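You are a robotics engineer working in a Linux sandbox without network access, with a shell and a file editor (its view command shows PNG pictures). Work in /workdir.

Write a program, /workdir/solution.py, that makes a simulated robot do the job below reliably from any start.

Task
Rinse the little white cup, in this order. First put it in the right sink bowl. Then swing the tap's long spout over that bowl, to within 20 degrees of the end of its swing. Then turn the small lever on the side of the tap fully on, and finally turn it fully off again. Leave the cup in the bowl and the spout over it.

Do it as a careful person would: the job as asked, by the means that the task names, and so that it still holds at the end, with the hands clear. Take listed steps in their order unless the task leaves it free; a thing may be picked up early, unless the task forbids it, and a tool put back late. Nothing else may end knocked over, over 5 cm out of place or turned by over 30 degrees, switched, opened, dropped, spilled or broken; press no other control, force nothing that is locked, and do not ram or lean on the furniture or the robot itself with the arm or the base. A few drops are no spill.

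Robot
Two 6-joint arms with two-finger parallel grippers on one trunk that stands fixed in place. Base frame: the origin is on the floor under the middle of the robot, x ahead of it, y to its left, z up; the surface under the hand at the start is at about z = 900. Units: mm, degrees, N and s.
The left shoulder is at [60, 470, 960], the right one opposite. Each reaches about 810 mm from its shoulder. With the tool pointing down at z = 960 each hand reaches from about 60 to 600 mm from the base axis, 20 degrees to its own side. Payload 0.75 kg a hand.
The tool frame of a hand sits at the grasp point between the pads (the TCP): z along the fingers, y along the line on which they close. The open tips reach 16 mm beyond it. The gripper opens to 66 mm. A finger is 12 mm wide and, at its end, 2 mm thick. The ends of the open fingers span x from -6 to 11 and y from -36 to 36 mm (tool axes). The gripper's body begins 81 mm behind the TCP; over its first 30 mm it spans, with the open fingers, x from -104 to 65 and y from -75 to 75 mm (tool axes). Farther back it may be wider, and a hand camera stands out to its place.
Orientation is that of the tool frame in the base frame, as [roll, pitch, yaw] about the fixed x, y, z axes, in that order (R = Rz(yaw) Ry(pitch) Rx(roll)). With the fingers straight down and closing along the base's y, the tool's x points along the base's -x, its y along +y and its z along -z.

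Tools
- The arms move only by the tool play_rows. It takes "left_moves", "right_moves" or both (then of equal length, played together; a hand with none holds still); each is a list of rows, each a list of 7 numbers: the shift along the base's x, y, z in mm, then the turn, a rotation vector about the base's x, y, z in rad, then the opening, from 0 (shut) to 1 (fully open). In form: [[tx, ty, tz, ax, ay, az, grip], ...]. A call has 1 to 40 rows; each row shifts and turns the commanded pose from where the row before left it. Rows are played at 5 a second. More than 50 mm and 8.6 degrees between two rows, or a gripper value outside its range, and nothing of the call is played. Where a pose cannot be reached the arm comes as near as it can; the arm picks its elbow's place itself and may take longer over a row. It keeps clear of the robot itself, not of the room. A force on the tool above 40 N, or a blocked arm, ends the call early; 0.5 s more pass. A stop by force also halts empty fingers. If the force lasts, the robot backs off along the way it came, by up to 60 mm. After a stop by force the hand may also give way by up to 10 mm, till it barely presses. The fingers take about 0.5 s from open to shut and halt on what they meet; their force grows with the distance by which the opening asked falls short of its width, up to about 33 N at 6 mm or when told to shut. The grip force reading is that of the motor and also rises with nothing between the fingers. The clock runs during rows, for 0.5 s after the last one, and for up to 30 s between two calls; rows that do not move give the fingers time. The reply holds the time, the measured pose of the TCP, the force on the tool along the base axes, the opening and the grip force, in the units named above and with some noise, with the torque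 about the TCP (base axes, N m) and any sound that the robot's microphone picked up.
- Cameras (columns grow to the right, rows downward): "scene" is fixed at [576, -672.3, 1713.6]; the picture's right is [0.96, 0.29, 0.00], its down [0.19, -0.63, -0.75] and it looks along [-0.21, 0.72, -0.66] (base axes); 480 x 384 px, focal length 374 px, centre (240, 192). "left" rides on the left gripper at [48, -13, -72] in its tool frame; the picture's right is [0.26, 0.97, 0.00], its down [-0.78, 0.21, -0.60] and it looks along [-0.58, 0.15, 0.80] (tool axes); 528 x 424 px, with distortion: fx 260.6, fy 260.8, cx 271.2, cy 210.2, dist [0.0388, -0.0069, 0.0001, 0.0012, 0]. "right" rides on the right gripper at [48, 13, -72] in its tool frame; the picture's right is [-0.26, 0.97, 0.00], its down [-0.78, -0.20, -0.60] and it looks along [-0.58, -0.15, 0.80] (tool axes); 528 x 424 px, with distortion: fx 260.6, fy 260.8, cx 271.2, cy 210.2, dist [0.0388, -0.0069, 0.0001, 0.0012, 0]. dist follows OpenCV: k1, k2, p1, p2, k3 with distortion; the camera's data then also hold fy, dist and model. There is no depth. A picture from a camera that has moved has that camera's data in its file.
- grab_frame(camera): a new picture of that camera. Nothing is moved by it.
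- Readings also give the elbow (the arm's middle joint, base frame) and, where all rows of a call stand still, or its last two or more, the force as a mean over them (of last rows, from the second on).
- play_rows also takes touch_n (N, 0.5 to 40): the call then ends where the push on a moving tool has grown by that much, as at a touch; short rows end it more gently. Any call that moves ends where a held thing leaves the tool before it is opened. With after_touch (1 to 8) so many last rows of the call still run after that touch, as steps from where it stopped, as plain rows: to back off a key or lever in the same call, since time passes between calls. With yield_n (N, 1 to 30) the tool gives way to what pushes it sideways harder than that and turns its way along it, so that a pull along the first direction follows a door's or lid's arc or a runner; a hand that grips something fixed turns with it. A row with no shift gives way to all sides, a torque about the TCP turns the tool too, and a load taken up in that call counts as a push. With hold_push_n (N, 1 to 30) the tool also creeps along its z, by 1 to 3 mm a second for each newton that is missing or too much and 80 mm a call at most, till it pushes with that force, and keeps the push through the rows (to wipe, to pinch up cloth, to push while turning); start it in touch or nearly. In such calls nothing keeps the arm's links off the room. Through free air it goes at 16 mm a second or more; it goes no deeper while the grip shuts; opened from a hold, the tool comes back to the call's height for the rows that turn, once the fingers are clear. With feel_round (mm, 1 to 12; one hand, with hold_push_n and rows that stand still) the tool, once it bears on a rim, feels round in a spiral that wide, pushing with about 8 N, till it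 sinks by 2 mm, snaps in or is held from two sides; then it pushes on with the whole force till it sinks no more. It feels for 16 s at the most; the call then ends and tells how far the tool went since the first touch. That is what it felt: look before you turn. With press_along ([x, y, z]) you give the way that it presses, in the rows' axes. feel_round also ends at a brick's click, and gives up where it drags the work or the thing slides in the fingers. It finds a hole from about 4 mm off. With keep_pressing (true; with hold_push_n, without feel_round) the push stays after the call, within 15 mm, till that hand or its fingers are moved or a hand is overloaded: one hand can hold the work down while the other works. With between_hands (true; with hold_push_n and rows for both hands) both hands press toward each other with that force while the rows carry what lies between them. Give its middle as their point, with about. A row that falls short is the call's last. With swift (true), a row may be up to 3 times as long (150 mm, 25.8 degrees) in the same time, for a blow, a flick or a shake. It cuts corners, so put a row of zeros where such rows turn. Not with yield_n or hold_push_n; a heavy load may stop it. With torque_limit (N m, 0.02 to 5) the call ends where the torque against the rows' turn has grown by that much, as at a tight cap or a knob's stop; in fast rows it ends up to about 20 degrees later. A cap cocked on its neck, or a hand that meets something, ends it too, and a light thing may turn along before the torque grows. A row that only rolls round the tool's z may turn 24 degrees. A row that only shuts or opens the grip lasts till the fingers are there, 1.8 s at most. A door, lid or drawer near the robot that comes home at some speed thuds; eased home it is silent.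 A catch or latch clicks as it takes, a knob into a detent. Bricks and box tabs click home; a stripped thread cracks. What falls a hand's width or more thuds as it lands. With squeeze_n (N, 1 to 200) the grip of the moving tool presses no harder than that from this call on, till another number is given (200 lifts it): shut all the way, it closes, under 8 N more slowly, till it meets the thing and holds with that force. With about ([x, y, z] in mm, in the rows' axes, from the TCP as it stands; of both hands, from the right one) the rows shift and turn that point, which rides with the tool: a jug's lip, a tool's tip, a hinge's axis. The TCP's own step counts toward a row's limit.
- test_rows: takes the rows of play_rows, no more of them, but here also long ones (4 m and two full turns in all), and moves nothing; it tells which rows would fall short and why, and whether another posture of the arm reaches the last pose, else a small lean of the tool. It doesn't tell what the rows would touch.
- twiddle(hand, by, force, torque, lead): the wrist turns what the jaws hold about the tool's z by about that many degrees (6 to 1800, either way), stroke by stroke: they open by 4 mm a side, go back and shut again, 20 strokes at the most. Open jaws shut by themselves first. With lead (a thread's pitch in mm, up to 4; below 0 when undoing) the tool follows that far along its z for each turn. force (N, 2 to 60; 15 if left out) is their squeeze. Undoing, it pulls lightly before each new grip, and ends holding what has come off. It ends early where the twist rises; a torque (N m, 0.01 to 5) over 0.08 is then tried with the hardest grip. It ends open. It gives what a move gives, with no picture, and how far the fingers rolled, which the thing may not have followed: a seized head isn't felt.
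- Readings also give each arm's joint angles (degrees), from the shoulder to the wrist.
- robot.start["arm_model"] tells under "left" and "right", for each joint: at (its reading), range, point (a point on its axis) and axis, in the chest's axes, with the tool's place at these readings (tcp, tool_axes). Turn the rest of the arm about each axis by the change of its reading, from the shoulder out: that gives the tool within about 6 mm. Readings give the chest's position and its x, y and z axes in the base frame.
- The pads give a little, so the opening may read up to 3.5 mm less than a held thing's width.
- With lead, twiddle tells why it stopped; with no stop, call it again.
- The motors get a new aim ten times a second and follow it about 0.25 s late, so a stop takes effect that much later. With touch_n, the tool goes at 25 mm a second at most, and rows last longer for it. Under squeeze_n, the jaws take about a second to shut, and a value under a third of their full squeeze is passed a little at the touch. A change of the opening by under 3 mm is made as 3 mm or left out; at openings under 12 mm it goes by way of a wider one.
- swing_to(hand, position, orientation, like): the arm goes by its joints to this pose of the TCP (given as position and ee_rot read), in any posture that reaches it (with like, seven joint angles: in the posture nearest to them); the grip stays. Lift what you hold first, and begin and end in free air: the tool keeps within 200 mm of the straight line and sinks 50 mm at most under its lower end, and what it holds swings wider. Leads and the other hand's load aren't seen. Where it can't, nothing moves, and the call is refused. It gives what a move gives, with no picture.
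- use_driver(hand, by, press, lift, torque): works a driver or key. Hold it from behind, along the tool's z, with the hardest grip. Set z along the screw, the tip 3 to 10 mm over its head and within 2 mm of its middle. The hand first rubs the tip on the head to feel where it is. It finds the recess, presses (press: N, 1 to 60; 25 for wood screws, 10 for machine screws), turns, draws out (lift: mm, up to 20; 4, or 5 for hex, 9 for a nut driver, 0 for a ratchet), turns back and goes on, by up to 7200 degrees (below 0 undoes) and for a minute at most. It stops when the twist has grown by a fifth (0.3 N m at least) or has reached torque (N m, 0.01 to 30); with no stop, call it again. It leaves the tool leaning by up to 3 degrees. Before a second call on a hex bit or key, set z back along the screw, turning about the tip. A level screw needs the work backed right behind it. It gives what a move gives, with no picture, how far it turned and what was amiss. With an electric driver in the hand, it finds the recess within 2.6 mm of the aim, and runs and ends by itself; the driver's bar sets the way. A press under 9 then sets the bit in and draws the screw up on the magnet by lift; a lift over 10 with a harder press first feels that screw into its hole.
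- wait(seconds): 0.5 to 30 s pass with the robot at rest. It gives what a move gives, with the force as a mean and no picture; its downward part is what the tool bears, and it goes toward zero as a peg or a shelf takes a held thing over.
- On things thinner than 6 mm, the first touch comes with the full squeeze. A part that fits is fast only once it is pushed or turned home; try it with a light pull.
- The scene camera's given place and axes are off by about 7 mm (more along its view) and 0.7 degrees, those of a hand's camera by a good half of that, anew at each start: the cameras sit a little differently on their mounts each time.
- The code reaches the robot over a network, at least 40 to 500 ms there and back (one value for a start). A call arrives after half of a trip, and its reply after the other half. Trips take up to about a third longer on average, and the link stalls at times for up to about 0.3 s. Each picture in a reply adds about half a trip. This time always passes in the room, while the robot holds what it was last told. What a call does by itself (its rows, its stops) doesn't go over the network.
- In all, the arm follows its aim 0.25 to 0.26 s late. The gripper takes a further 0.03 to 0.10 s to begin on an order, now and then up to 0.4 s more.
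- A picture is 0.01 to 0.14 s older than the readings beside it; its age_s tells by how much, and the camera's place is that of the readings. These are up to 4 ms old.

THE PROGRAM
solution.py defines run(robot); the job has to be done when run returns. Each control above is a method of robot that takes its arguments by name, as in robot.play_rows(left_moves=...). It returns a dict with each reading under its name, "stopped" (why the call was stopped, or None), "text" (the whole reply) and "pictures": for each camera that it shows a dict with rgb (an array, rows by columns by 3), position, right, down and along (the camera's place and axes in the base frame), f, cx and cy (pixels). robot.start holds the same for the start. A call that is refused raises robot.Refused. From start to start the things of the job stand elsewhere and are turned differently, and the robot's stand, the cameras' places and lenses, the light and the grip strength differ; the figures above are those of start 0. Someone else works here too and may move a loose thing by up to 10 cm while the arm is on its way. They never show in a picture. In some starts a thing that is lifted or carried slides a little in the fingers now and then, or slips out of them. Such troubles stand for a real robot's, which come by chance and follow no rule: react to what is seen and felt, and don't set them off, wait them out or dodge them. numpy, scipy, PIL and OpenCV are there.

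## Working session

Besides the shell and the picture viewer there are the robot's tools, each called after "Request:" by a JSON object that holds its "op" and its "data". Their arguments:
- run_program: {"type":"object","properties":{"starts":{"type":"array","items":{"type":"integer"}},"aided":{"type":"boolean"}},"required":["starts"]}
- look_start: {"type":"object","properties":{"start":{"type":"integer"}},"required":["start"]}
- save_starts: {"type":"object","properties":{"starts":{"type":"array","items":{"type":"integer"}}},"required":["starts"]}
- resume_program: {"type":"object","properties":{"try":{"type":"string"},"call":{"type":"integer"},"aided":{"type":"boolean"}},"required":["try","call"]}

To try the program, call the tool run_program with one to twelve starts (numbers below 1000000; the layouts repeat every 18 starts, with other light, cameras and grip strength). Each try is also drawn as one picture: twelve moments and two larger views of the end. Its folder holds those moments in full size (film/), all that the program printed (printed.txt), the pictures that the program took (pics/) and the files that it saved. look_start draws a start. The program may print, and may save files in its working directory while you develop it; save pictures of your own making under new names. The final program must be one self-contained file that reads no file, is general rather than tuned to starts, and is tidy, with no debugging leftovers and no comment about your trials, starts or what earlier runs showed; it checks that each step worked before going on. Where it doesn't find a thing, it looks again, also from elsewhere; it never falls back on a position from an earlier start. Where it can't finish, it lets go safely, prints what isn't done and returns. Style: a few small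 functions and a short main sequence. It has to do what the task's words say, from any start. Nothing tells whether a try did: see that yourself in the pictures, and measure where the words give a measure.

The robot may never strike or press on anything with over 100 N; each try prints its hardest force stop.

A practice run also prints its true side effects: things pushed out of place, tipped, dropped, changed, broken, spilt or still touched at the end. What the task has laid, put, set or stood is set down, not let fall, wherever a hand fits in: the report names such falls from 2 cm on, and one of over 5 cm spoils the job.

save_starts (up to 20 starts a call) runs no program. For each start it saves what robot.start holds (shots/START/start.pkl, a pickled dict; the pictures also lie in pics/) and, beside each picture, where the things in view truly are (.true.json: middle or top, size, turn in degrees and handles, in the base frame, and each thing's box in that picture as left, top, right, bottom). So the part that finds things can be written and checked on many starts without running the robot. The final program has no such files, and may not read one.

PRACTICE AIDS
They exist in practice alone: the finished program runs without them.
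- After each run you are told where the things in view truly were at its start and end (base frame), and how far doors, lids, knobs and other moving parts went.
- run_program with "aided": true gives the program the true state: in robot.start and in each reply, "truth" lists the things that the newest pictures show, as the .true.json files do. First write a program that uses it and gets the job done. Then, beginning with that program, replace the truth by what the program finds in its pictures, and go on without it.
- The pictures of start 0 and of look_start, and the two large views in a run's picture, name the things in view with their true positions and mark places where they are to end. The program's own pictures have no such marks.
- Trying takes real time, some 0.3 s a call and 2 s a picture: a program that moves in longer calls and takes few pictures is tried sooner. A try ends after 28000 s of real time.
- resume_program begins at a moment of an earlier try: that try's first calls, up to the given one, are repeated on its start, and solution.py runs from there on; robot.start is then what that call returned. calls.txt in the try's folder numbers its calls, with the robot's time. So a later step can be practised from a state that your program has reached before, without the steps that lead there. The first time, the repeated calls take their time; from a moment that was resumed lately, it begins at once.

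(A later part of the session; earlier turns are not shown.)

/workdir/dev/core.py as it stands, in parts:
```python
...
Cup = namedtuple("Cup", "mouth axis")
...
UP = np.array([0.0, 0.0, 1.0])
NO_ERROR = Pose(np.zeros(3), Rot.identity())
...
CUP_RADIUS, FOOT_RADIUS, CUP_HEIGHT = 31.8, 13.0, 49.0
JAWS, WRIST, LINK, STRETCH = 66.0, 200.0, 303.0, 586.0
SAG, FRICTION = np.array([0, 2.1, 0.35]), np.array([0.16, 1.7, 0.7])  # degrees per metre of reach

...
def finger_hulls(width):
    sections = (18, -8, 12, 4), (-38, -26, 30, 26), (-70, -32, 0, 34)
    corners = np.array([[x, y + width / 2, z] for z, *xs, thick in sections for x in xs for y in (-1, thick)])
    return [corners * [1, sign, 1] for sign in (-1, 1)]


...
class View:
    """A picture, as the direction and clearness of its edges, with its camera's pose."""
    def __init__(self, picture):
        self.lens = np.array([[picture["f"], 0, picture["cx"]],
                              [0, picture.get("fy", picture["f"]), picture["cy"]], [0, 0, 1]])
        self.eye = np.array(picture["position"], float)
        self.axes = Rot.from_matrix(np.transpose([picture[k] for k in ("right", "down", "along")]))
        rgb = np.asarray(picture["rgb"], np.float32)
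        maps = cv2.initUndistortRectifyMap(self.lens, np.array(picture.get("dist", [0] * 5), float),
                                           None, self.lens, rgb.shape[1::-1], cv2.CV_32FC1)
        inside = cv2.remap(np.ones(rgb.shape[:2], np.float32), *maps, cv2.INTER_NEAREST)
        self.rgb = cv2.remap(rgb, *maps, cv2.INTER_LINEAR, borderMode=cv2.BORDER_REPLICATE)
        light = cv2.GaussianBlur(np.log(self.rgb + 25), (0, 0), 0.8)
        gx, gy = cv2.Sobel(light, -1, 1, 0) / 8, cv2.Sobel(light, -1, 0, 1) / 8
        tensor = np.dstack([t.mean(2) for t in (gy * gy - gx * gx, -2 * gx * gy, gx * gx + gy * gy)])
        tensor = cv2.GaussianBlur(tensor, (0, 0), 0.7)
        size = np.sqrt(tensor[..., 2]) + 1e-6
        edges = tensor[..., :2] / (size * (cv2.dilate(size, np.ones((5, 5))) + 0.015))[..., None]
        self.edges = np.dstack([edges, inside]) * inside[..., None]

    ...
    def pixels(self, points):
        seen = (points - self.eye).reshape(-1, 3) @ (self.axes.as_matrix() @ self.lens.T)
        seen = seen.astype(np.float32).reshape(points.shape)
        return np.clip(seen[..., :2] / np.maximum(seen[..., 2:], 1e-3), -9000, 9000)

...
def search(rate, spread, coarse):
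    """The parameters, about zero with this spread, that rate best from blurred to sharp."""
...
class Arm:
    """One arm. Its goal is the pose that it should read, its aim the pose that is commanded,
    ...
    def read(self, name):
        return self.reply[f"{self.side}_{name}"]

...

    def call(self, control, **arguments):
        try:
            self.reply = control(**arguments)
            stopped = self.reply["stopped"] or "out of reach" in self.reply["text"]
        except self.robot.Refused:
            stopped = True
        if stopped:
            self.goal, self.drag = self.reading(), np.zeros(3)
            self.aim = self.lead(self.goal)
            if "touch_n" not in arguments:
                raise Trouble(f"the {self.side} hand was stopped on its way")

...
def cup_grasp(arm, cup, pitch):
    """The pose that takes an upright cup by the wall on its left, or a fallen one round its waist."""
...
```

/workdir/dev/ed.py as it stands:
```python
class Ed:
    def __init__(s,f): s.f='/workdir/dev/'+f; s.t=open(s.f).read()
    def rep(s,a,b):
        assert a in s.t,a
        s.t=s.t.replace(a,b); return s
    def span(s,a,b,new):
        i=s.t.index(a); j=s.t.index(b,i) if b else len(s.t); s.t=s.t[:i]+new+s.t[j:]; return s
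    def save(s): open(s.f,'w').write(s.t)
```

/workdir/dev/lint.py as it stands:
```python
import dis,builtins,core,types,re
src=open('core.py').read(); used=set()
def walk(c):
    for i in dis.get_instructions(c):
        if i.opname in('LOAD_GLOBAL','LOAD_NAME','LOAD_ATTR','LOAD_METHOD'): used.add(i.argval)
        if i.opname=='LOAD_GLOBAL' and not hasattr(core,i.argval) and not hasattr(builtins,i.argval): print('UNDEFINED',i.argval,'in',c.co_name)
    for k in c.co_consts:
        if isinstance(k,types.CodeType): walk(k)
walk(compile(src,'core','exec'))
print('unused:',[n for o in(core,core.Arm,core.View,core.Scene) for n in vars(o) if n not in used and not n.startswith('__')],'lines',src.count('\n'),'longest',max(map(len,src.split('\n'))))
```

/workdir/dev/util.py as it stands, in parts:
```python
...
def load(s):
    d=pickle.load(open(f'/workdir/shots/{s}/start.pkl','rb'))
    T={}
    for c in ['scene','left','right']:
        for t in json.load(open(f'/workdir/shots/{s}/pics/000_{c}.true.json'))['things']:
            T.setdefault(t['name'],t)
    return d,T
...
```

Request:
{"op": "run_program", "data": {"starts": [54,56,57,58,59,60,61,103]}}

```text
start 54: the program ran to its end; ended at 183 s after 109 calls; force stops 1, the hardest at 40 N; side effects: none; picture: runs/034_start54/film.png
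truly, at the start (base frame, mm): kahawa cup middle [372.0, -191.0, 927.0], turned -90.0 degrees; sink right top [490.0, 55.0, 754.0], turned -90.0 degrees; sink swivel spout middle [630.0, 241.0, 1136.0], turned to -10.0 degrees (shut -50.0, open 50.0); sink tap lever middle [695.0, 181.0, 969.0], turned to 0.0 degrees (shut 0.0, open 50.0); microwave door middle [379.0, -595.0, 1021.0], turned to 0.0 degrees (shut 0.0, open 100.0); microwave timer middle [231.0, -721.0, 965.0], turned to 0.0 degrees (shut 0.0, open 180.0); tea glass middle [442.0, -280.0, 943.0], turned -90.0 degrees; microwave middle [457.0, -723.0, 1017.0], turned -134.0 degrees; sandwich maker plug middle [240.0, 783.0, 921.0], turned 142.0 degrees; white plate middle [688.0, -375.0, 1168.0], turned 0.0 degrees; white plate middle [688.0, -341.0, 1168.0], turned 0.0 degrees; flask stopper middle [528.0, 815.0, 1142.0], turned -30.0 degrees; white plate middle [688.0, -307.0, 1168.0], turned 0.0 degrees; white plate middle [688.0, -273.0, 1168.0], turned 0.0 degrees; dish rack middle [686.0, -290.0, 1054.0], turned -90.0 degrees; vacuum flask middle [543.0, 806.0, 1011.0], turned -30.0 degrees
truly, at the end (base frame, mm): kahawa cup middle [523.0, 46.0, 778.0], turned -14.0 degrees; sink right top [490.0, 55.0, 754.0], turned -90.0 degrees; sink swivel spout middle [653.0, 180.0, 1136.0], turned to 50.0 degrees (shut -50.0, open 50.0); sink tap lever middle [695.0, 181.0, 969.0], turned to -0.0 degrees (shut 0.0, open 50.0); microwave door middle [379.0, -595.0, 1021.0], turned to 0.0 degrees (shut 0.0, open 100.0); tea glass middle [442.0, -280.0, 943.0], turned -90.0 degrees; microwave timer middle [231.0, -721.0, 965.0], turned to 0.0 degrees (shut 0.0, open 180.0); microwave middle [457.0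, -723.0, 1017.0], turned -134.0 degrees; sandwich maker plug middle [240.0, 783.0, 921.0], turned 142.0 degrees; flask stopper middle [528.0, 815.0, 1142.0], turned -30.0 degrees; white plate middle [688.0, -307.0, 1168.0], turned 0.0 degrees; vacuum flask middle [543.0, 806.0, 1011.0], turned -30.0 degrees; white plate middle [688.0, -273.0, 1168.0], turned 0.0 degrees; dish rack middle [686.0, -290.0, 1054.0], turned -90.0 degrees; white plate middle [688.0, -239.0, 1168.0], turned 0.0 degrees; sink plug middle [695.0, 530.0, 916.0], turned -90.0 degrees
truly, parts that move: sink swivel spout turns from -50 (shut) to 50 (open) degrees: -10 at the start, -10 to 50 on the way, 50 at the end; sink tap lever turns from 0 (shut) to 50 (open) degrees: 0 at the start, 0 to 50 on the way, -0 at the end; microwave door turns from 0 (shut) to 100 (open) degrees: 0 at the start, 0 to 0 on the way, 0 at the end; microwave timer turns from 0 (shut) to 180 (open) degrees: 0 at the start, 0 to 0 on the way, 0 at the end

start 56: the program ran to its end; ended at 160 s after 100 calls; force stops 0; side effects: none; picture: runs/034_start56/film.png
truly, at the start (base frame, mm): kahawa cup middle [419.0, -175.0, 927.0], turned 7.0 degrees; sink right top [490.0, 55.0, 754.0], turned -90.0 degrees; sink swivel spout middle [630.0, 241.0, 1136.0], turned to -10.0 degrees (shut -50.0, open 50.0); sink tap lever middle [695.0, 181.0, 969.0], turned to 0.0 degrees (shut 0.0, open 50.0); microwave door middle [379.0, -595.0, 1021.0], turned to 0.0 degrees (shut 0.0, open 100.0); microwave timer middle [231.0, -721.0, 965.0], turned to 0.0 degrees (shut 0.0, open 180.0); microwave middle [457.0, -723.0, 1017.0], turned -134.0 degrees; tea glass middle [516.0, -280.0, 943.0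], turned -90.0 degrees; sandwich maker plug middle [240.0, 783.0, 921.0], turned 142.0 degrees; white plate middle [688.0, -375.0, 1168.0], turned 0.0 degrees; white plate middle [688.0, -341.0, 1168.0], turned 0.0 degrees; flask stopper middle [528.0, 815.0, 1142.0], turned -30.0 degrees; white plate middle [688.0, -307.0, 1168.0], turned 0.0 degrees; white plate middle [688.0, -273.0, 1168.0], turned 0.0 degrees; dish rack middle [686.0, -290.0, 1054.0], turned -90.0 degrees; vacuum flask middle [543.0, 806.0, 1011.0], turned -30.0 degrees
truly, at the end (base frame, mm): kahawa cup middle [519.0, 16.0, 778.0], turned 62.0 degrees; sink right top [490.0, 55.0, 754.0], turned -90.0 degrees; sink swivel spout middle [650.0, 182.0, 1136.0], turned to 47.2 degrees (shut -50.0, open 50.0); sink tap lever middle [695.0, 181.0, 969.0], turned to -0.0 degrees (shut 0.0, open 50.0); microwave door middle [379.0, -595.0, 1021.0], turned to 0.0 degrees (shut 0.0, open 100.0); microwave timer middle [231.0, -721.0, 965.0], turned to 0.0 degrees (shut 0.0, open 180.0); microwave middle [457.0, -723.0, 1017.0], turned -134.0 degrees; tea glass middle [516.0, -280.0, 943.0], turned -90.0 degrees; white plate middle [688.0, -375.0, 1168.0], turned 0.0 degrees; sandwich maker plug middle [240.0, 783.0, 921.0], turned 142.0 degrees; white plate middle [688.0, -341.0, 1168.0], turned 0.0 degrees; white plate middle [688.0, -307.0, 1168.0], turned 0.0 degrees; flask stopper middle [528.0, 815.0, 1142.0], turned -30.0 degrees; white plate middle [688.0, -273.0, 1168.0], turned 0.0 degrees; dish rack middle [686.0, -290.0, 1054.0], turned -90.0 degrees; white plate middle [688.0, -239.0, 1168.0], turned 0.0 degrees
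truly, parts that move: sink swivel spout turns from -50 (shut) to 50 (open) degrees: -10 at the start, -10 to 47.2 on the way, 47.2 at the end; sink tap lever turns from 0 (shut) to 50 (open) degrees: 0 at the start, 0 to 50 on the way, -0 at the end; microwave door turns from 0 (shut) to 100 (open) degrees: 0 at the start, 0 to 0 on the way, 0 at the end; microwave timer turns from 0 (shut) to 180 (open) degrees: 0 at the start, 0 to 0 on the way, 0 at the end

start 57: the program ran to its end; ended at 210 s after 112 calls; force stops 0; side effects: none; picture: runs/034_start57/film.png
truly, at the start (base frame, mm): kahawa cup middle [388.0, -167.0, 927.0], turned 102.0 degrees; sink right top [490.0, 55.0, 754.0], turned -90.0 degrees; sink swivel spout middle [630.0, 241.0, 1136.0], turned to -10.0 degrees (shut -50.0, open 50.0); sink tap lever middle [695.0, 181.0, 969.0], turned to 0.0 degrees (shut 0.0, open 50.0); microwave door middle [379.0, -595.0, 1021.0], turned to 0.0 degrees (shut 0.0, open 100.0); tea glass middle [340.0, -335.0, 943.0], turned -90.0 degrees; microwave timer middle [231.0, -721.0, 965.0], turned to 0.0 degrees (shut 0.0, open 180.0); microwave middle [457.0, -723.0, 1017.0], turned -134.0 degrees; white plate middle [688.0, -375.0, 1168.0], turned 0.0 degrees; white plate middle [688.0, -341.0, 1168.0], turned 0.0 degrees; flask stopper middle [528.0, 815.0, 1142.0], turned -30.0 degrees; white plate middle [688.0, -307.0, 1168.0], turned 0.0 degrees; white plate middle [688.0, -273.0, 1168.0], turned 0.0 degrees; dish rack middle [686.0, -290.0, 1054.0], turned -90.0 degrees; vacuum flask middle [543.0, 806.0, 1011.0], turned -30.0 degrees
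truly, at the end (base frame, mm): kahawa cup middle [510.0, 17.0, 778.0], turned 169.0 degrees; sink right top [490.0, 55.0, 754.0], turned -90.0 degrees; sink swivel spout middle [651.0, 181.0, 1136.0], turned to 47.9 degrees (shut -50.0, open 50.0); sink tap lever middle [695.0, 181.0, 969.0], turned to -0.0 degrees (shut 0.0, open 50.0); microwave door middle [379.0, -595.0, 1021.0], turned to 0.0 degrees (shut 0.0, open 100.0); tea glass middle [340.0, -335.0, 943.0], turned -90.0 degrees; microwave timer middle [231.0, -721.0, 965.0], turned to 0.0 degrees (shut 0.0, open 180.0); microwave middle [457.0, -723.0, 1017.0], turned -134.0 degrees; white plate middle [688.0, -375.0, 1168.0], turned 0.0 degrees; white plate middle [688.0, -341.0, 1168.0], turned 0.0 degrees; white plate middle [688.0, -307.0, 1168.0], turned 0.0 degrees; white plate middle [688.0, -273.0, 1168.0], turned 0.0 degrees; dish rack middle [686.0, -290.0, 1054.0], turned -90.0 degrees
truly, parts that move: sink swivel spout turns from -50 (shut) to 50 (open) degrees: -10 at the start, -10 to 47.9 on the way, 47.9 at the end; sink tap lever turns from 0 (shut) to 50 (open) degrees: 0 at the start, 0 to 50 on the way, -0 at the end; microwave door turns from 0 (shut) to 100 (open) degrees: 0 at the start, 0 to 0 on the way, 0 at the end; microwave timer turns from 0 (shut) to 180 (open) degrees: 0 at the start, 0 to 0 on the way, 0 at the end; microwave power turns from 0 (shut) to 100 (open) degrees: 100 at the start, 100 to 100 on the way, 100 at the end

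start 58: the program ran to its end; ended at 173 s after 101 calls; force stops 0; side effects: none; picture: runs/034_start58/film.png
truly, at the start (base frame, mm): kahawa cup middle [443.0, -159.0, 927.0], turned -43.0 degrees; sink right top [490.0, 55.0, 754.0], turned -90.0 degrees; sink swivel spout middle [630.0, 241.0, 1136.0], turned to -10.0 degrees (shut -50.0, open 50.0); sink tap lever middle [695.0, 181.0, 969.0], turned to 0.0 degrees (shut 0.0, open 50.0); microwave door middle [379.0, -595.0, 1021.0], turned to 0.0 degrees (shut 0.0, open 100.0); microwave middle [457.0, -723.0, 1017.0], turned -134.0 degrees; tea glass middle [517.0, -280.0, 943.0], turned -90.0 degrees; sandwich maker plug middle [240.0, 783.0, 921.0], turned 142.0 degrees; white plate middle [688.0, -375.0, 1168.0], turned 0.0 degrees; white plate middle [688.0, -341.0, 1168.0], turned 0.0 degrees; flask stopper middle [528.0, 815.0, 1142.0], turned -30.0 degrees; white plate middle [688.0, -307.0, 1168.0], turned 0.0 degrees; white plate middle [688.0, -273.0, 1168.0], turned 0.0 degrees; dish rack middle [686.0, -290.0, 1054.0], turned -90.0 degrees; vacuum flask middle [543.0, 806.0, 1011.0], turned -30.0 degrees
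truly, at the end (base frame, mm): kahawa cup middle [517.0, 26.0, 778.0], turned 24.0 degrees; sink swivel spout middle [650.0, 182.0, 1136.0], turned to 47.2 degrees (shut -50.0, open 50.0); sink tap lever middle [695.0, 181.0, 969.0], turned to -0.0 degrees (shut 0.0, open 50.0); microwave door middle [379.0, -595.0, 1021.0], turned to 0.0 degrees (shut 0.0, open 100.0); microwave timer middle [231.0, -721.0, 965.0], turned to 0.0 degrees (shut 0.0, open 180.0); microwave middle [457.0, -723.0, 1017.0], turned -134.0 degrees; tea glass middle [517.0, -280.0, 943.0], turned -90.0 degrees; white plate middle [688.0, -375.0, 1168.0], turned 0.0 degrees; white plate middle [688.0, -341.0, 1168.0], turned 0.0 degrees; flask stopper middle [528.0, 815.0, 1142.0], turned -30.0 degrees; white plate middle [688.0, -307.0, 1168.0], turned 0.0 degrees
truly, parts that move: sink swivel spout turns from -50 (shut) to 50 (open) degrees: -10 at the start, -10 to 47.2 on the way, 47.2 at the end; sink tap lever turns from 0 (shut) to 50 (open) degrees: 0 at the start, 0 to 50 on the way, -0 at the end; microwave door turns from 0 (shut) to 100 (open) degrees: 0 at the start, 0 to 0 on the way, 0 at the end; microwave timer turns from 0 (shut) to 180 (open) degrees: 0 at the start, 0 to 0 on the way, 0 at the end

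start 59: the program ran to its end; ended at 199 s after 98 calls; force stops 0; side effects: none; picture: runs/034_start59/film.png
truly, at the start (base frame, mm): kahawa cup middle [451.0, -182.0, 927.0], turned -49.0 degrees; sink right top [540.0, 55.0, 754.0], turned -90.0 degrees; sink swivel spout middle [680.0, 241.0, 1136.0], turned to -10.0 degrees (shut -50.0, open 50.0); sink tap lever middle [745.0, 181.0, 969.0], turned to 0.0 degrees (shut 0.0, open 50.0); microwave door middle [429.0, -595.0, 1021.0], turned to 0.0 degrees (shut 0.0, open 100.0); tea glass middle [390.0, -407.0, 943.0], turned -90.0 degrees; microwave power middle [281.0, -721.0, 1040.0], turned to 100.0 degrees (shut 0.0, open 100.0); microwave timer middle [281.0, -721.0, 965.0], turned to 0.0 degrees (shut 0.0, open 180.0); microwave middle [507.0, -723.0, 1017.0], turned -134.0 degrees; white plate middle [738.0, -375.0, 1168.0], turned 0.0 degrees
truly, at the end (base frame, mm): kahawa cup middle [559.0, 17.0, 778.0], turned 24.0 degrees; sink right top [540.0, 55.0, 754.0], turned -90.0 degrees; sink swivel spout middle [702.0, 181.0, 1136.0], turned to 48.9 degrees (shut -50.0, open 50.0); sink tap lever middle [745.0, 181.0, 969.0], turned to -0.0 degrees (shut 0.0, open 50.0); microwave door middle [429.0, -595.0, 1021.0], turned to 0.0 degrees (shut 0.0, open 100.0); tea glass middle [390.0, -407.0, 943.0], turned -90.0 degrees; microwave power middle [281.0, -721.0, 1040.0], turned to 100.0 degrees (shut 0.0, open 100.0); microwave timer middle [281.0, -721.0, 965.0], turned to 0.0 degrees (shut 0.0, open 180.0); microwave middle [507.0, -723.0, 1017.0], turned -134.0 degrees; white plate middle [738.0, -375.0, 1168.0], turned 0.0 degrees
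truly, parts that move: sink swivel spout turns from -50 (shut) to 50 (open) degrees: -10 at the start, -10 to 48.9 on the way, 48.9 at the end; sink tap lever turns from 0 (shut) to 50 (open) degrees: 0 at the start, 0 to 50 on the way, -0 at the end; microwave door turns from 0 (shut) to 100 (open) degrees: 0 at the start, 0 to 0 on the way, 0 at the end; microwave power turns from 0 (shut) to 100 (open) degrees: 100 at the start, 100 to 100 on the way, 100 at the end; microwave timer turns from 0 (shut) to 180 (open) degrees: 0 at the start, 0 to 0 on the way, 0 at the end; right sink cupboard door turns from 0 (shut) to 95 (open) degrees: 0 at the start, 0 to 0 on the way, 0 at the end

start 60: the program ran to its end; ended at 212 s after 117 calls; force stops 0; side effects: none; picture: runs/034_start60/film.png
truly, at the start (base frame, mm): kahawa cup middle [421.0, -171.0, 927.0], turned -13.0 degrees; sink right top [490.0, 55.0, 754.0], turned -90.0 degrees; sink swivel spout middle [630.0, 241.0, 1136.0], turned to -10.0 degrees (shut -50.0, open 50.0); sink tap lever middle [695.0, 181.0, 969.0], turned to 0.0 degrees (shut 0.0, open 50.0); microwave door middle [379.0, -595.0, 1021.0], turned to 0.0 degrees (shut 0.0, open 100.0); microwave power middle [231.0, -721.0, 1040.0], turned to 100.0 degrees (shut 0.0, open 100.0); microwave timer middle [231.0, -721.0, 965.0], turned to 0.0 degrees (shut 0.0, open 180.0); microwave middle [457.0, -723.0, 1017.0], turned -134.0 degrees; tea glass middle [535.0, -280.0, 943.0], turned -90.0 degrees; white plate middle [688.0, -375.0, 1168.0], turned 0.0 degrees; white plate middle [688.0, -341.0, 1168.0], turned 0.0 degrees; white plate middle [688.0, -307.0, 1168.0], turned 0.0 degrees; white plate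 middle [688.0, -273.0, 1168.0], turned 0.0 degrees; dish rack middle [686.0, -290.0, 1054.0], turned -90.0 degrees; vacuum flask middle [543.0, 806.0, 1011.0], turned -30.0 degrees
truly, at the end (base frame, mm): kahawa cup middle [516.0, 28.0, 778.0], turned 54.0 degrees; sink right top [490.0, 55.0, 754.0], turned -90.0 degrees; sink swivel spout middle [653.0, 180.0, 1136.0], turned to 50.0 degrees (shut -50.0, open 50.0); sink tap lever middle [695.0, 181.0, 969.0], turned to -0.0 degrees (shut 0.0, open 50.0); microwave door middle [379.0, -595.0, 1021.0], turned to 0.0 degrees (shut 0.0, open 100.0); microwave power middle [231.0, -721.0, 1040.0], turned to 100.0 degrees (shut 0.0, open 100.0); microwave timer middle [231.0, -721.0, 965.0], turned to 0.0 degrees (shut 0.0, open 180.0); microwave middle [457.0, -723.0, 1017.0], turned -134.0 degrees; tea glass middle [535.0, -280.0, 943.0], turned -90.0 degrees; white plate middle [688.0, -375.0, 1168.0], turned 0.0 degrees; white plate middle [688.0, -341.0, 1168.0], turned 0.0 degrees; white plate middle [688.0, -307.0, 1168.0], turned 0.0 degrees; white plate middle [688.0, -273.0, 1168.0], turned 0.0 degrees; dish rack middle [686.0, -290.0, 1054.0], turned -90.0 degrees
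truly, parts that move: sink swivel spout turns from -50 (shut) to 50 (open) degrees: -10 at the start, -10 to 50 on the way, 50 at the end; sink tap lever turns from 0 (shut) to 50 (open) degrees: 0 at the start, 0 to 50 on the way, -0 at the end; microwave door turns from 0 (shut) to 100 (open) degrees: 0 at the start, 0 to 0 on the way, 0 at the end; microwave power turns from 0 (shut) to 100 (open) degrees: 100 at the start, 100 to 100 on the way, 100 at the end; microwave timer turns from 0 (shut) to 180 (open) degrees: 0 at the start, 0 to 0 on the way, 0 at the end

start 61: the program ran to its end; ended at 177 s after 99 calls; force stops 0; side effects: none; picture: runs/034_start61/film.png
truly, at the start (base frame, mm): kahawa cup middle [392.0, -186.0, 927.0], turned 42.0 degrees; sink right top [490.0, 55.0, 754.0], turned -90.0 degrees; sink swivel spout middle [630.0, 241.0, 1136.0], turned to -10.0 degrees (shut -50.0, open 50.0); sink tap lever middle [695.0, 181.0, 969.0], turned to 0.0 degrees (shut 0.0, open 50.0); microwave door middle [379.0, -595.0, 1021.0], turned to 0.0 degrees (shut 0.0, open 100.0); tea glass middle [445.0, -280.0, 943.0], turned -90.0 degrees; microwave middle [457.0, -723.0, 1017.0], turned -134.0 degrees; sandwich maker plug middle [240.0, 783.0, 921.0], turned 142.0 degrees; white plate middle [688.0, -375.0, 1168.0], turned 0.0 degrees; white plate middle [688.0, -341.0, 1168.0], turned 0.0 degrees; flask stopper middle [528.0, 815.0, 1142.0], turned -30.0 degrees; white plate middle [688.0, -307.0, 1168.0], turned 0.0 degrees; white plate middle [688.0, -273.0, 1168.0], turned 0.0 degrees; dish rack middle [686.0, -290.0, 1054.0], turned -90.0 degrees; vacuum flask middle [543.0, 806.0, 1011.0], turned -30.0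 degrees; white plate middle [688.0, -239.0, 1168.0], turned 0.0 degrees
truly, at the end (base frame, mm): kahawa cup middle [515.0, 8.0, 778.0], turned 99.0 degrees; sink right top [490.0, 55.0, 754.0], turned -90.0 degrees; sink swivel spout middle [652.0, 180.0, 1136.0], turned to 49.3 degrees (shut -50.0, open 50.0); sink tap lever middle [695.0, 181.0, 969.0], turned to -0.0 degrees (shut 0.0, open 50.0); microwave door middle [379.0, -595.0, 1021.0], turned to 0.0 degrees (shut 0.0, open 100.0); tea glass middle [445.0, -280.0, 943.0], turned -90.0 degrees; microwave middle [457.0, -723.0, 1017.0], turned -134.0 degrees; sandwich maker plug middle [240.0, 783.0, 921.0], turned 142.0 degrees; white plate middle [688.0, -375.0, 1168.0], turned 0.0 degrees; white plate middle [688.0, -341.0, 1168.0], turned 0.0 degrees; flask stopper middle [528.0, 815.0, 1142.0], turned -30.0 degrees; white plate middle [688.0, -307.0, 1168.0], turned 0.0 degrees; white plate middle [688.0, -273.0, 1168.0], turned 0.0 degrees; dish rack middle [686.0, -290.0, 1054.0], turned -90.0 degrees; vacuum flask middle [543.0, 806.0, 1011.0], turned -30.0 degrees; white plate middle [688.0, -239.0, 1168.0], turned 0.0 degrees
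truly, parts that move: sink swivel spout turns from -50 (shut) to 50 (open) degrees: -10 at the start, -10 to 49.3 on the way, 49.3 at the end; sink tap lever turns from 0 (shut) to 50 (open) degrees: 0 at the start, 0 to 50 on the way, -0 at the end; microwave door turns from 0 (shut) to 100 (open) degrees: 0 at the start, 0 to 0 on the way, 0 at the end

start 103: the program ran to its end; ended at 155 s after 97 calls; force stops 0; side effects: none; picture: runs/034_start103/film.png
truly, at the start (base frame, mm): kahawa cup middle [488.0, -137.0, 927.0], turned -125.0 degrees; sink right top [540.0, 105.0, 754.0], turned -90.0 degrees; sink swivel spout middle [680.0, 291.0, 1136.0], turned to -10.0 degrees (shut -50.0, open 50.0); sink tap lever middle [745.0, 231.0, 969.0], turned to 0.0 degrees (shut 0.0, open 50.0); microwave door middle [429.0, -545.0, 1021.0], turned to 0.0 degrees (shut 0.0, open 100.0); microwave power middle [281.0, -671.0, 1040.0], turned to 100.0 degrees (shut 0.0, open 100.0); microwave timer middle [281.0, -671.0, 965.0], turned to 0.0 degrees (shut 0.0, open 180.0); microwave middle [507.0, -673.0, 1017.0], turned -134.0 degrees; tea glass middle [577.0, -230.0, 943.0], turned -90.0 degrees; sandwich maker plug middle [290.0, 833.0, 921.0], turned 142.0 degrees
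truly, at the end (base frame, mm): kahawa cup middle [542.0, 56.0, 778.0], turned -54.0 degrees; sink right top [540.0, 105.0, 754.0], turned -90.0 degrees; sink swivel spout middle [701.0, 231.0, 1136.0], turned to 48.3 degrees (shut -50.0, open 50.0); sink tap lever middle [745.0, 231.0, 969.0], turned to -0.0 degrees (shut 0.0, open 50.0); microwave door middle [429.0, -545.0, 1021.0], turned to 0.0 degrees (shut 0.0, open 100.0); microwave power middle [281.0, -671.0, 1040.0], turned to 100.0 degrees (shut 0.0, open 100.0); microwave timer middle [281.0, -671.0, 965.0], turned to 0.0 degrees (shut 0.0, open 180.0); microwave middle [507.0, -673.0, 1017.0], turned -134.0 degrees; tea glass middle [577.0, -230.0, 943.0], turned -90.0 degrees
truly, parts that move: sink swivel spout turns from -50 (shut) to 50 (open) degrees: -10 at the start, -10 to 48.3 on the way, 48.3 at the end; sink tap lever turns from 0 (shut) to 50 (open) degrees: 0 at the start, 0 to 50 on the way, -0 at the end; microwave door turns from 0 (shut) to 100 (open) degrees: 0 at the start, 0 to 0 on the way, 0 at the end; microwave power turns from 0 (shut) to 100 (open) degrees: 100 at the start, 100 to 100 on the way, 100 at the end; microwave timer turns from 0 (shut) to 180 (open) degrees: 0 at the start, 0 to 0 on the way, 0 at the end
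```

```bash
cd /workdir/dev && ./q 34
```

```text
== 034_start103 r[4. 3.6 3.5] l[-6.3 3.1 8.8] pitch 40
 loc 52 52 56 62 65 62 63 59 63 65 56 56 62 64 54 50 64 65 | cup 51 61 62 54 59 66 57 49
  S-8.5 (17 23 50) S48.5 (15 23 37) L0.5 (49) L50.0 (45) L50.0 (45) L0.5 (47) S48.5 (17 23 32)
== 034_start54 r[3.1 1. 1.7] r[2.8 0.6 1.4] l[ 1.7 2.5 -0.3] pitch 35 pitch 35
 loc 63 62 59 58 63 58 66 70 72 61 60 70 70 56 53 67 69 59 56 66 70 | cup 57 64 n29 50 66 62 60 59 63 60 56
  S-8.5 (14 24 45) S50.0 (13 14 37) L0.0 (43) L50.0 (52) L50.0 (51) L0.0 (49) S50.0 (14 14 35)
    Looking again: the cup was no longer where it had been seen.
    #76 l t129 [ 152 123 1010] e[0 0 0] s479 F3 w8 g11 J[ 77 -25 116] stopped in row 12 (left hand): the force on the tool passed its limit at 40 N (the r
== 034_start56 r[-1.6 0.8 0.1] l[ 4.5 -0.2 -1.8] pitch 30
 loc 64 62 62 64 71 69 63 63 72 71 62 54 70 69 65 58 72 71 | cup 53 69 62 57 62 60 61 52
  S-8.5 (21 17 31) S50.0 (16 28 58) L0.0 (47) L50.0 (46) L50.0 (47) L1.0 (51) S50.0 (18 21 50)
== 034_start57 r[ 2.4 -0.5 5.5] r[ 2. -0. 5.4] l[-5. 4.1 6.9] pitch 35 pitch 30
 loc 60 57 54 53 58 52 63 69 66 65 64 71 68 59 58 69 69 58 54 70 71 | cup 50 61 n14 48 60 56 56 58 64 57 52
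  S-9.0 (21 26 43) S48.0 (17 23 31) L0.5 (52) L50.0 (37) L50.0 (47) L0.5 (37) S48.0 (17 23 34)
    Looking again: the cup was no longer where it had been seen.
== 034_start58 r[ 3.4 -0.1 2.5] l[-1.2 3.4 2.5] pitch 30
 loc 60 59 60 61 67 69 61 61 69 67 58 57 65 67 57 50 67 69 | cup 49 66 59 56 62 62 62 54
  S-9.0 (34) S47.0 (12 38) L0.5 (47) L50.0 (42) L50.0 (44) L0.0 (36) S47.0 (33)
== 034_start59 r[ 3.6 1.7 -10.8] l[2.3 0.4 4.2] pitch 35
 loc 59 56 56 62 64 57 56 58 63 62 58 55 63 61 58 52 65 63 | cup 47 63 53 56 58 61 61 54
  S-10.0 (17 19 33) S50.0 (22 56) L0.5 (39) L50.0 (41) L50.0 (46) L0.0 (32) S49.0 (17 20 44)
== 034_start60 r[ 4.1 -0.8 1.2] l[ 1.2 2.2 -2.3] pitch 30
 loc 58 57 58 62 66 67 58 58 67 67 57 54 64 54 50 63 64 54 49 66 68 | cup 50 65 59 56 62 63 58 55
  S-8.5 (19 24 48) S50.0 (20 28 61) L0.5 (45) L45.0 (41) L50.0 (38) L50.0 (46) L0.5 (41) S50.0 (21 23 39)
== 034_start61 r[-2. 0.3 0.3] l[ 4.2 -1.5 -4.3] pitch 30
 loc 60 60 58 61 67 65 59 61 66 66 57 54 62 64 58 54 65 65 | cup 53 69 67 55 63 61 58 52
  S-9.5 (18 11 32) S48.0 (16 21 42) L0.0 (49) L50.0 (44) L50.0 (45) L0.0 (43) S48.0 (20 26 55)
```

```bash
cd /workdir/runs && grep -l -E 'slipped|not seen in the hand|did not get the cup' */printed.txt; for f in $(grep -l -E 'slipped|not seen in the hand' */printed.txt | tail -4); do echo $f; grep -B4 -A1 -E 'slipped|not seen in the hand' $f | sed -E 's/ +/ /g' | cut -c1-220; done; grep -h 'held thing' */printed.txt | grep ' r t' | sed -E 's/ +/ /g' | cut -c1-200; grep -l 'no longer where' */printed.txt | tr '\n' ' '
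```

```text
007_start14/printed.txt
009_start15/printed.txt
009_start15/printed.txt
cup #17 ([ -19 -315 953] [ 0.03 -0. 1. ]) q 0.58 held [ -5 -28 -1][-0.59 -0.2 -0.78]
 #18 r t27 [ -21 -289 944] e[ 0 -2 1] s455 F9 w6 J[-37 48 53] T:cup[ -21 -310 929]t4
cup #19 ([ -21 -314 953] [-0.03 0.03 1. ]) q 0.64 held [ -2 -26 -4][-0.54 -0.16 -0.82]
 #20 r t28 [ -21 -290 975] e[ 0 0 -4] s467 F10 w2 J[-34 53 49] T:cup[ -12 -314 939]t12
Looking again: the cup slipped out of the fingers.
 #21 r t30 [ -20 -290 976] e[ 1 0 -3] s467 F8 w30 J[-34 53 49] T:cup[ -7 -312 927]t0
008_start6/printed.txt 008_start9/printed.txt 009_start11/printed.txt 009_start15/printed.txt 010_start15/printed.txt 011_start13/printed.txt 019_start49/printed.txt 022_start41/printed.txt 023_start41/printed.txt 025_start67/printed.txt 034_start54/printed.txt 034_start57/printed.txt 
```

```bash
cd /workdir/dev && cat > t39.py <<'E'
from core import *
import pickle,glob,re
from PIL import Image
tiles=[]
for d in sorted(glob.glob('../runs/034_*')):
    L=pickle.load(open(d+'/log.pkl','rb'))
    es=[e for e in L if any(f[0]=='cup' for f in e['fits'])]
    for e in es[:2]:
        v=View(e['pic']); v.eye,v.axes=e['eye'],e['axes']
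        g=np.array([float(x) for x in re.findall(r'-?\d+',e['truth']['tea glass'])])
        u,w=v.pixels(g[None])[0].astype(int)
        im=np.pad(v.rgb,((200,200),(200,200),(0,0)))
        u=np.clip(u,-100,620);w=np.clip(w,-100,520)
        tiles.append(cv2.resize(im[w+140:w+260,u+140:u+260],None,fx=2.5,fy=2.5,interpolation=cv2.INTER_CUBIC).clip(0,255).astype('uint8'))
Image.fromarray(np.vstack([np.hstack(tiles[i:i+4]) for i in range(0,16,4)])).save('a.png')
E
python t39.py
```

```text
Traceback (most recent call last):
  File "/workdir/dev/t39.py", line 10, in <module>
    g=np.array([float(x) for x in re.findall(r'-?\d+',e['truth']['tea glass'])])
                                                      ~~~~~~~~~~^^^^^^^^^^^^^
KeyError: 'tea glass'
```

View /workdir/dev/a.png

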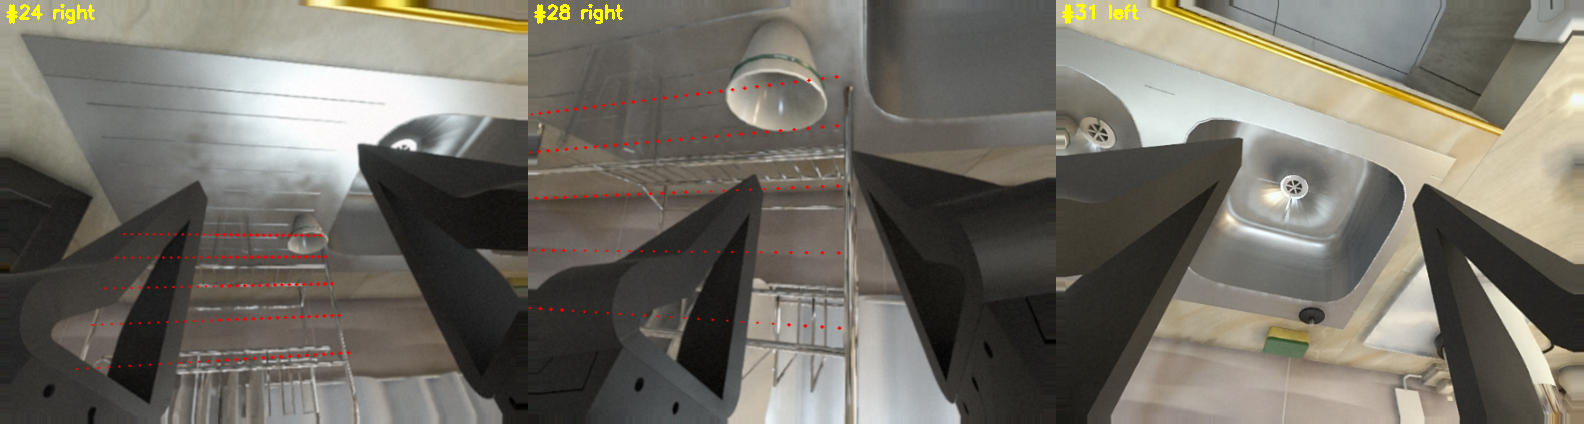

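```bash
cd /workdir/dev && python - <<'E'
t=open('t39.py').read()
t=t.replace("tiles=[]","tiles=[]\nGL=[(-48,-335),(-150,-367),(26,-335),(-150,-390),(27,-335),(-150,-462),(45,-335),(-45,-335),(-150,-441),(-7,-335),(-150,-406),(-150,-431),(-56,-335),(37,-335),(-85,-335),(-150,-399),(-150,-456),(-117,-335)]")
i=t.index("g=np.array"); j=t.index("\n",i)
t=t[:i]+"g=np.array([*GL[int(d.split('start')[1])%18],943.])"+t[j:]
open('t39.py','w').write(t)
E
python t39.py
```

```text
(no output)
```

View /workdir/dev/a.png

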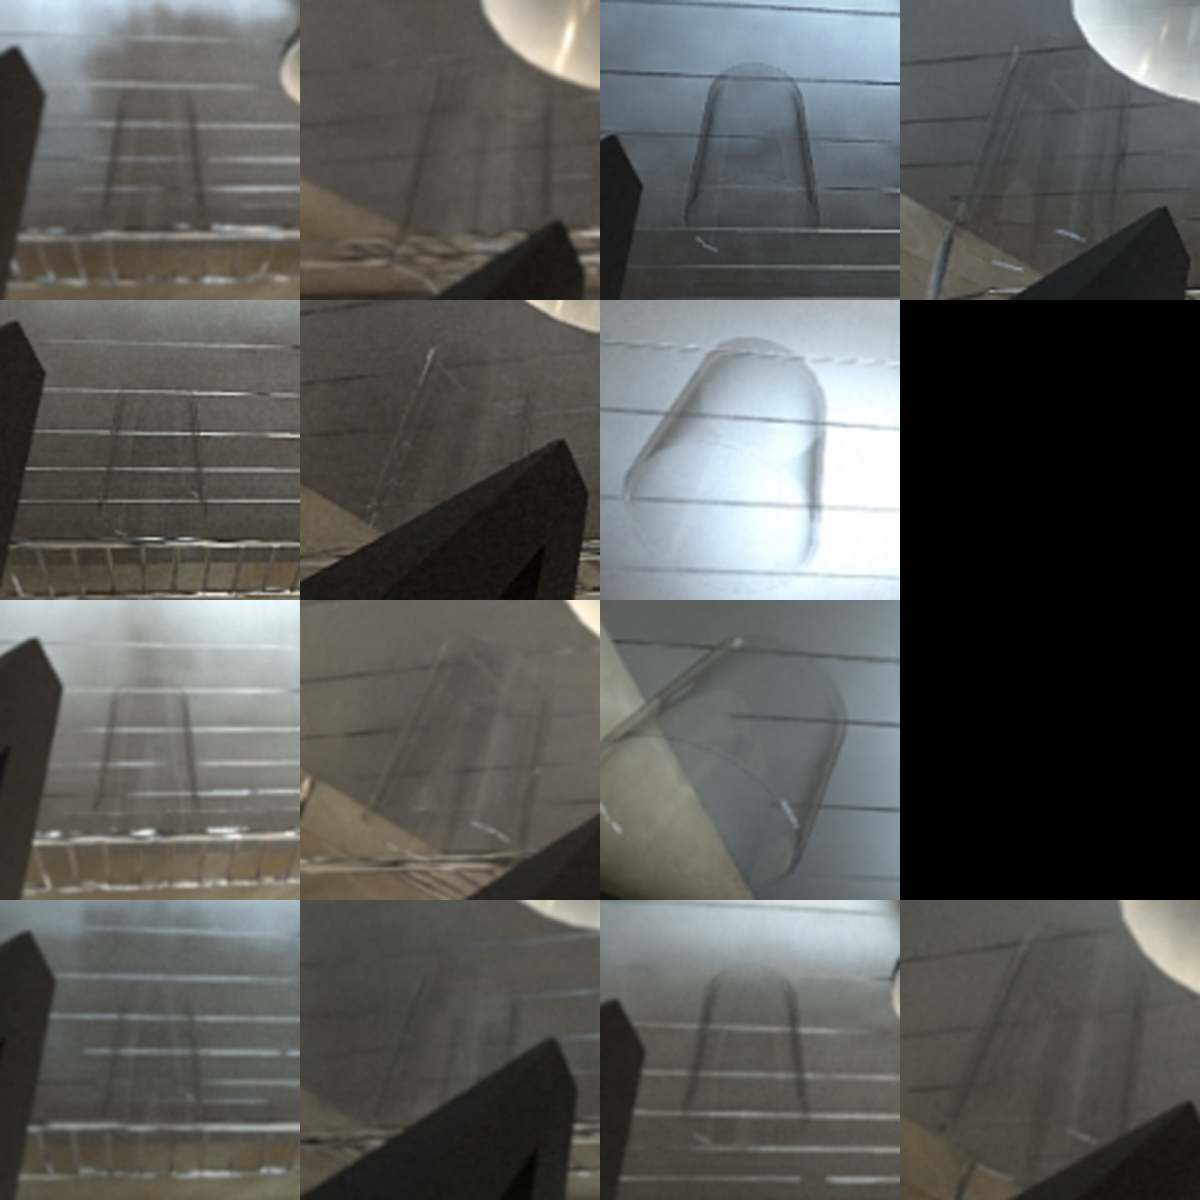

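```bash
cd /workdir/dev && cat > t40.py <<'E'
from core import *
import glob,re
GL=np.array([(-48,-335),(-150,-367),(26,-335),(-150,-390),(27,-335),(-150,-462),(45,-335),(-45,-335),(-150,-441),(-7,-335),(-150,-406),(-150,-431),(-56,-335),(37,-335),(-85,-335),(-150,-399),(-150,-456),(-117,-335)],float)
CU=np.array([[-118,-246],[-168,-214],[-71,-230],[-102,-222],[-47,-214],[-89,-237],[-69,-226],[-98,-241],[-80,-330],[-95,-275],[-59,-266],[-148,-227],[-96,-233],[-52,-242],[-168,-297],[-19,-311],[-67,-351],[-74,-242]],float)
n=0
for f in sorted(glob.glob('../runs/0*/printed.txt')):
    s=int(re.search(r'start(\d+)',f).group(1)); r=int(f.split('/')[2][:3])
    if r in(22,23,24,27): continue
    cs=[np.array([float(x) for x in m.split()]) for m in re.findall(r'^cup #\d+ \(\[([-\d\. ]+)\]',open(f).read(),re.M)]
    cs=[c for c in cs if 940<c[2]<965]
    if not cs: continue
    n+=1
    d=cs[-1][:2]-CU[s%18]
    if norm(d)>25: print(r,s,'move',d,round(norm(d)),'to',cs[-1][:2],'glass dist',round(norm(cs[-1][:2]-GL[s%18])))
print(n)
class A:
    wrist=Arm.wrist; as_read=Arm.as_read
    error=NO_ERROR
a=A(); a.shoulder=np.array([60-490,-470-55,960.])
rng=np.random.default_rng(0)
cam=np.array([[x,y,z] for x in (35,50,65) for y in (-22,2,26) for z in (-78,-96,-115)]+[[x,y,z] for x in (-25,0,30) for y in range(-75,76,15) for z in (-81,-111)],float)
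cam=np.vstack([cam,*finger_hulls(40)])
tot=[]
for k in range(18):
    h=c2=m=0
    for _ in range(120):
        t=rng.uniform(0,2*np.pi); c=CU[k]+rng.uniform(40,100)*np.array([np.cos(t),np.sin(t)])
        if norm(c-GL[k])<75 or norm(c,5)<190 or c[0]<-215 or c[0]>55: continue
        m+=1
        cup=Cup(np.array([*c,952.]),UP); g=cup_grasp(a,cup,35 if k in(1,5,9,15) else 30)
        p=g.place+g.rotation.apply(cam)
        h+=((norm(p[:,:2]-GL[k],axis=1)<29)&(p[:,2]<983)).any()
        path=np.linspace(c,[25,-38],60)
        c2+=(norm(path-GL[k],axis=1)<59).any()
    tot.append((h/m,c2/m))
print(np.round(tot,2).T,np.mean(tot,0))
E
python t40.py
```

```text
7 14 move [25.  2.] 25 to [-143. -295.] glass dist 70
8 6 move [ 56. -24.] 61 to [ -13. -250.] glass dist 103
8 9 move [-10. -52.] 53 to [-105. -327.] glass dist 98
9 11 move [ 17. -89.] 91 to [-131. -316.] glass dist 117
10 15 move [ 34. -73.] 81 to [  15. -384.] glass dist 166
11 13 move [-58. -65.] 87 to [-110. -307.] glass dist 150
19 49 move [-68. 112.] 131 to [-120. -130.] glass dist 258
25 67 move [-64. 110.] 127 to [-116. -132.] glass dist 254
34 54 move [69. 27.] 74 to [ -49. -219.] glass dist 116
34 57 move [-39. -38.] 54 to [-141. -260.] glass dist 130
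73
[[0.   0.   0.   0.   0.   0.   0.   0.   0.   0.   0.   0.   0.   0.
  0.   0.03 0.02 0.03]
 [0.   0.   0.   0.   0.   0.   0.   0.   0.   0.   0.   0.   0.   0.
  0.16 0.   0.   0.  ]] [0.00419736 0.00862069]
```

```bash
cd /workdir/dev && cp core.py core_v34.py && python - <<'E'
from ed import Ed
e=Ed('core.py')
e.rep("self.rgb = cv2.remap","rgb = cv2.remap").rep("np.log(self.rgb + 25)","np.log(rgb + 25)")
e.rep('''    def call(self, control, **arguments):
''','''    def call(self, control, **arguments):
        """Use a control; any stop is trouble unless a touch was being felt for."""
''')
e.rep('''JAWS, WRIST, LINK, STRETCH = 66.0, 200.0, 303.0, 586.0
''','''JAWS, WRIST, LINK, STRETCH = 66.0, 200.0, 303.0, 586.0  # the stretch is from shoulder to wrist
''')
e.save()
E
python lint.py; cp core.py ../solution.py; cd ..; python -c "import solution; print('ok')"; grep -n -E 'open\(|pickle|print\(|#|truth' solution.py; rm -rf __pycache__
```

```text
unused: ['run'] lines 735 longest 119
ok
25:JAWS, WRIST, LINK, STRETCH = 66.0, 200.0, 303.0, 586.0  # the stretch is from shoulder to wrist
26:SAG, FRICTION = np.array([0, 2.1, 0.35]), np.array([0.16, 1.7, 0.7])  # degrees per metre of reach
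33:# ---------------------------------------------------------------- poses
72:# ---------------------------------------------------------------- shapes
136:# A part is eased over its last degrees, counts as turned within its slack and is looked for at its lifts (mm).
180:# ---------------------------------------------------------------- seeing
329:# ---------------------------------------------------------------- moving
475:                print(f"Looking from elsewhere: {trouble}.")
478:# ---------------------------------------------------------------- the cup
644:            print(f"Looking again: {trouble}.")
651:# ---------------------------------------------------------------- the tap
696:            print(f"Looking again: {trouble}.")
717:        print(f"Not done: {what}; {trouble}.")
```

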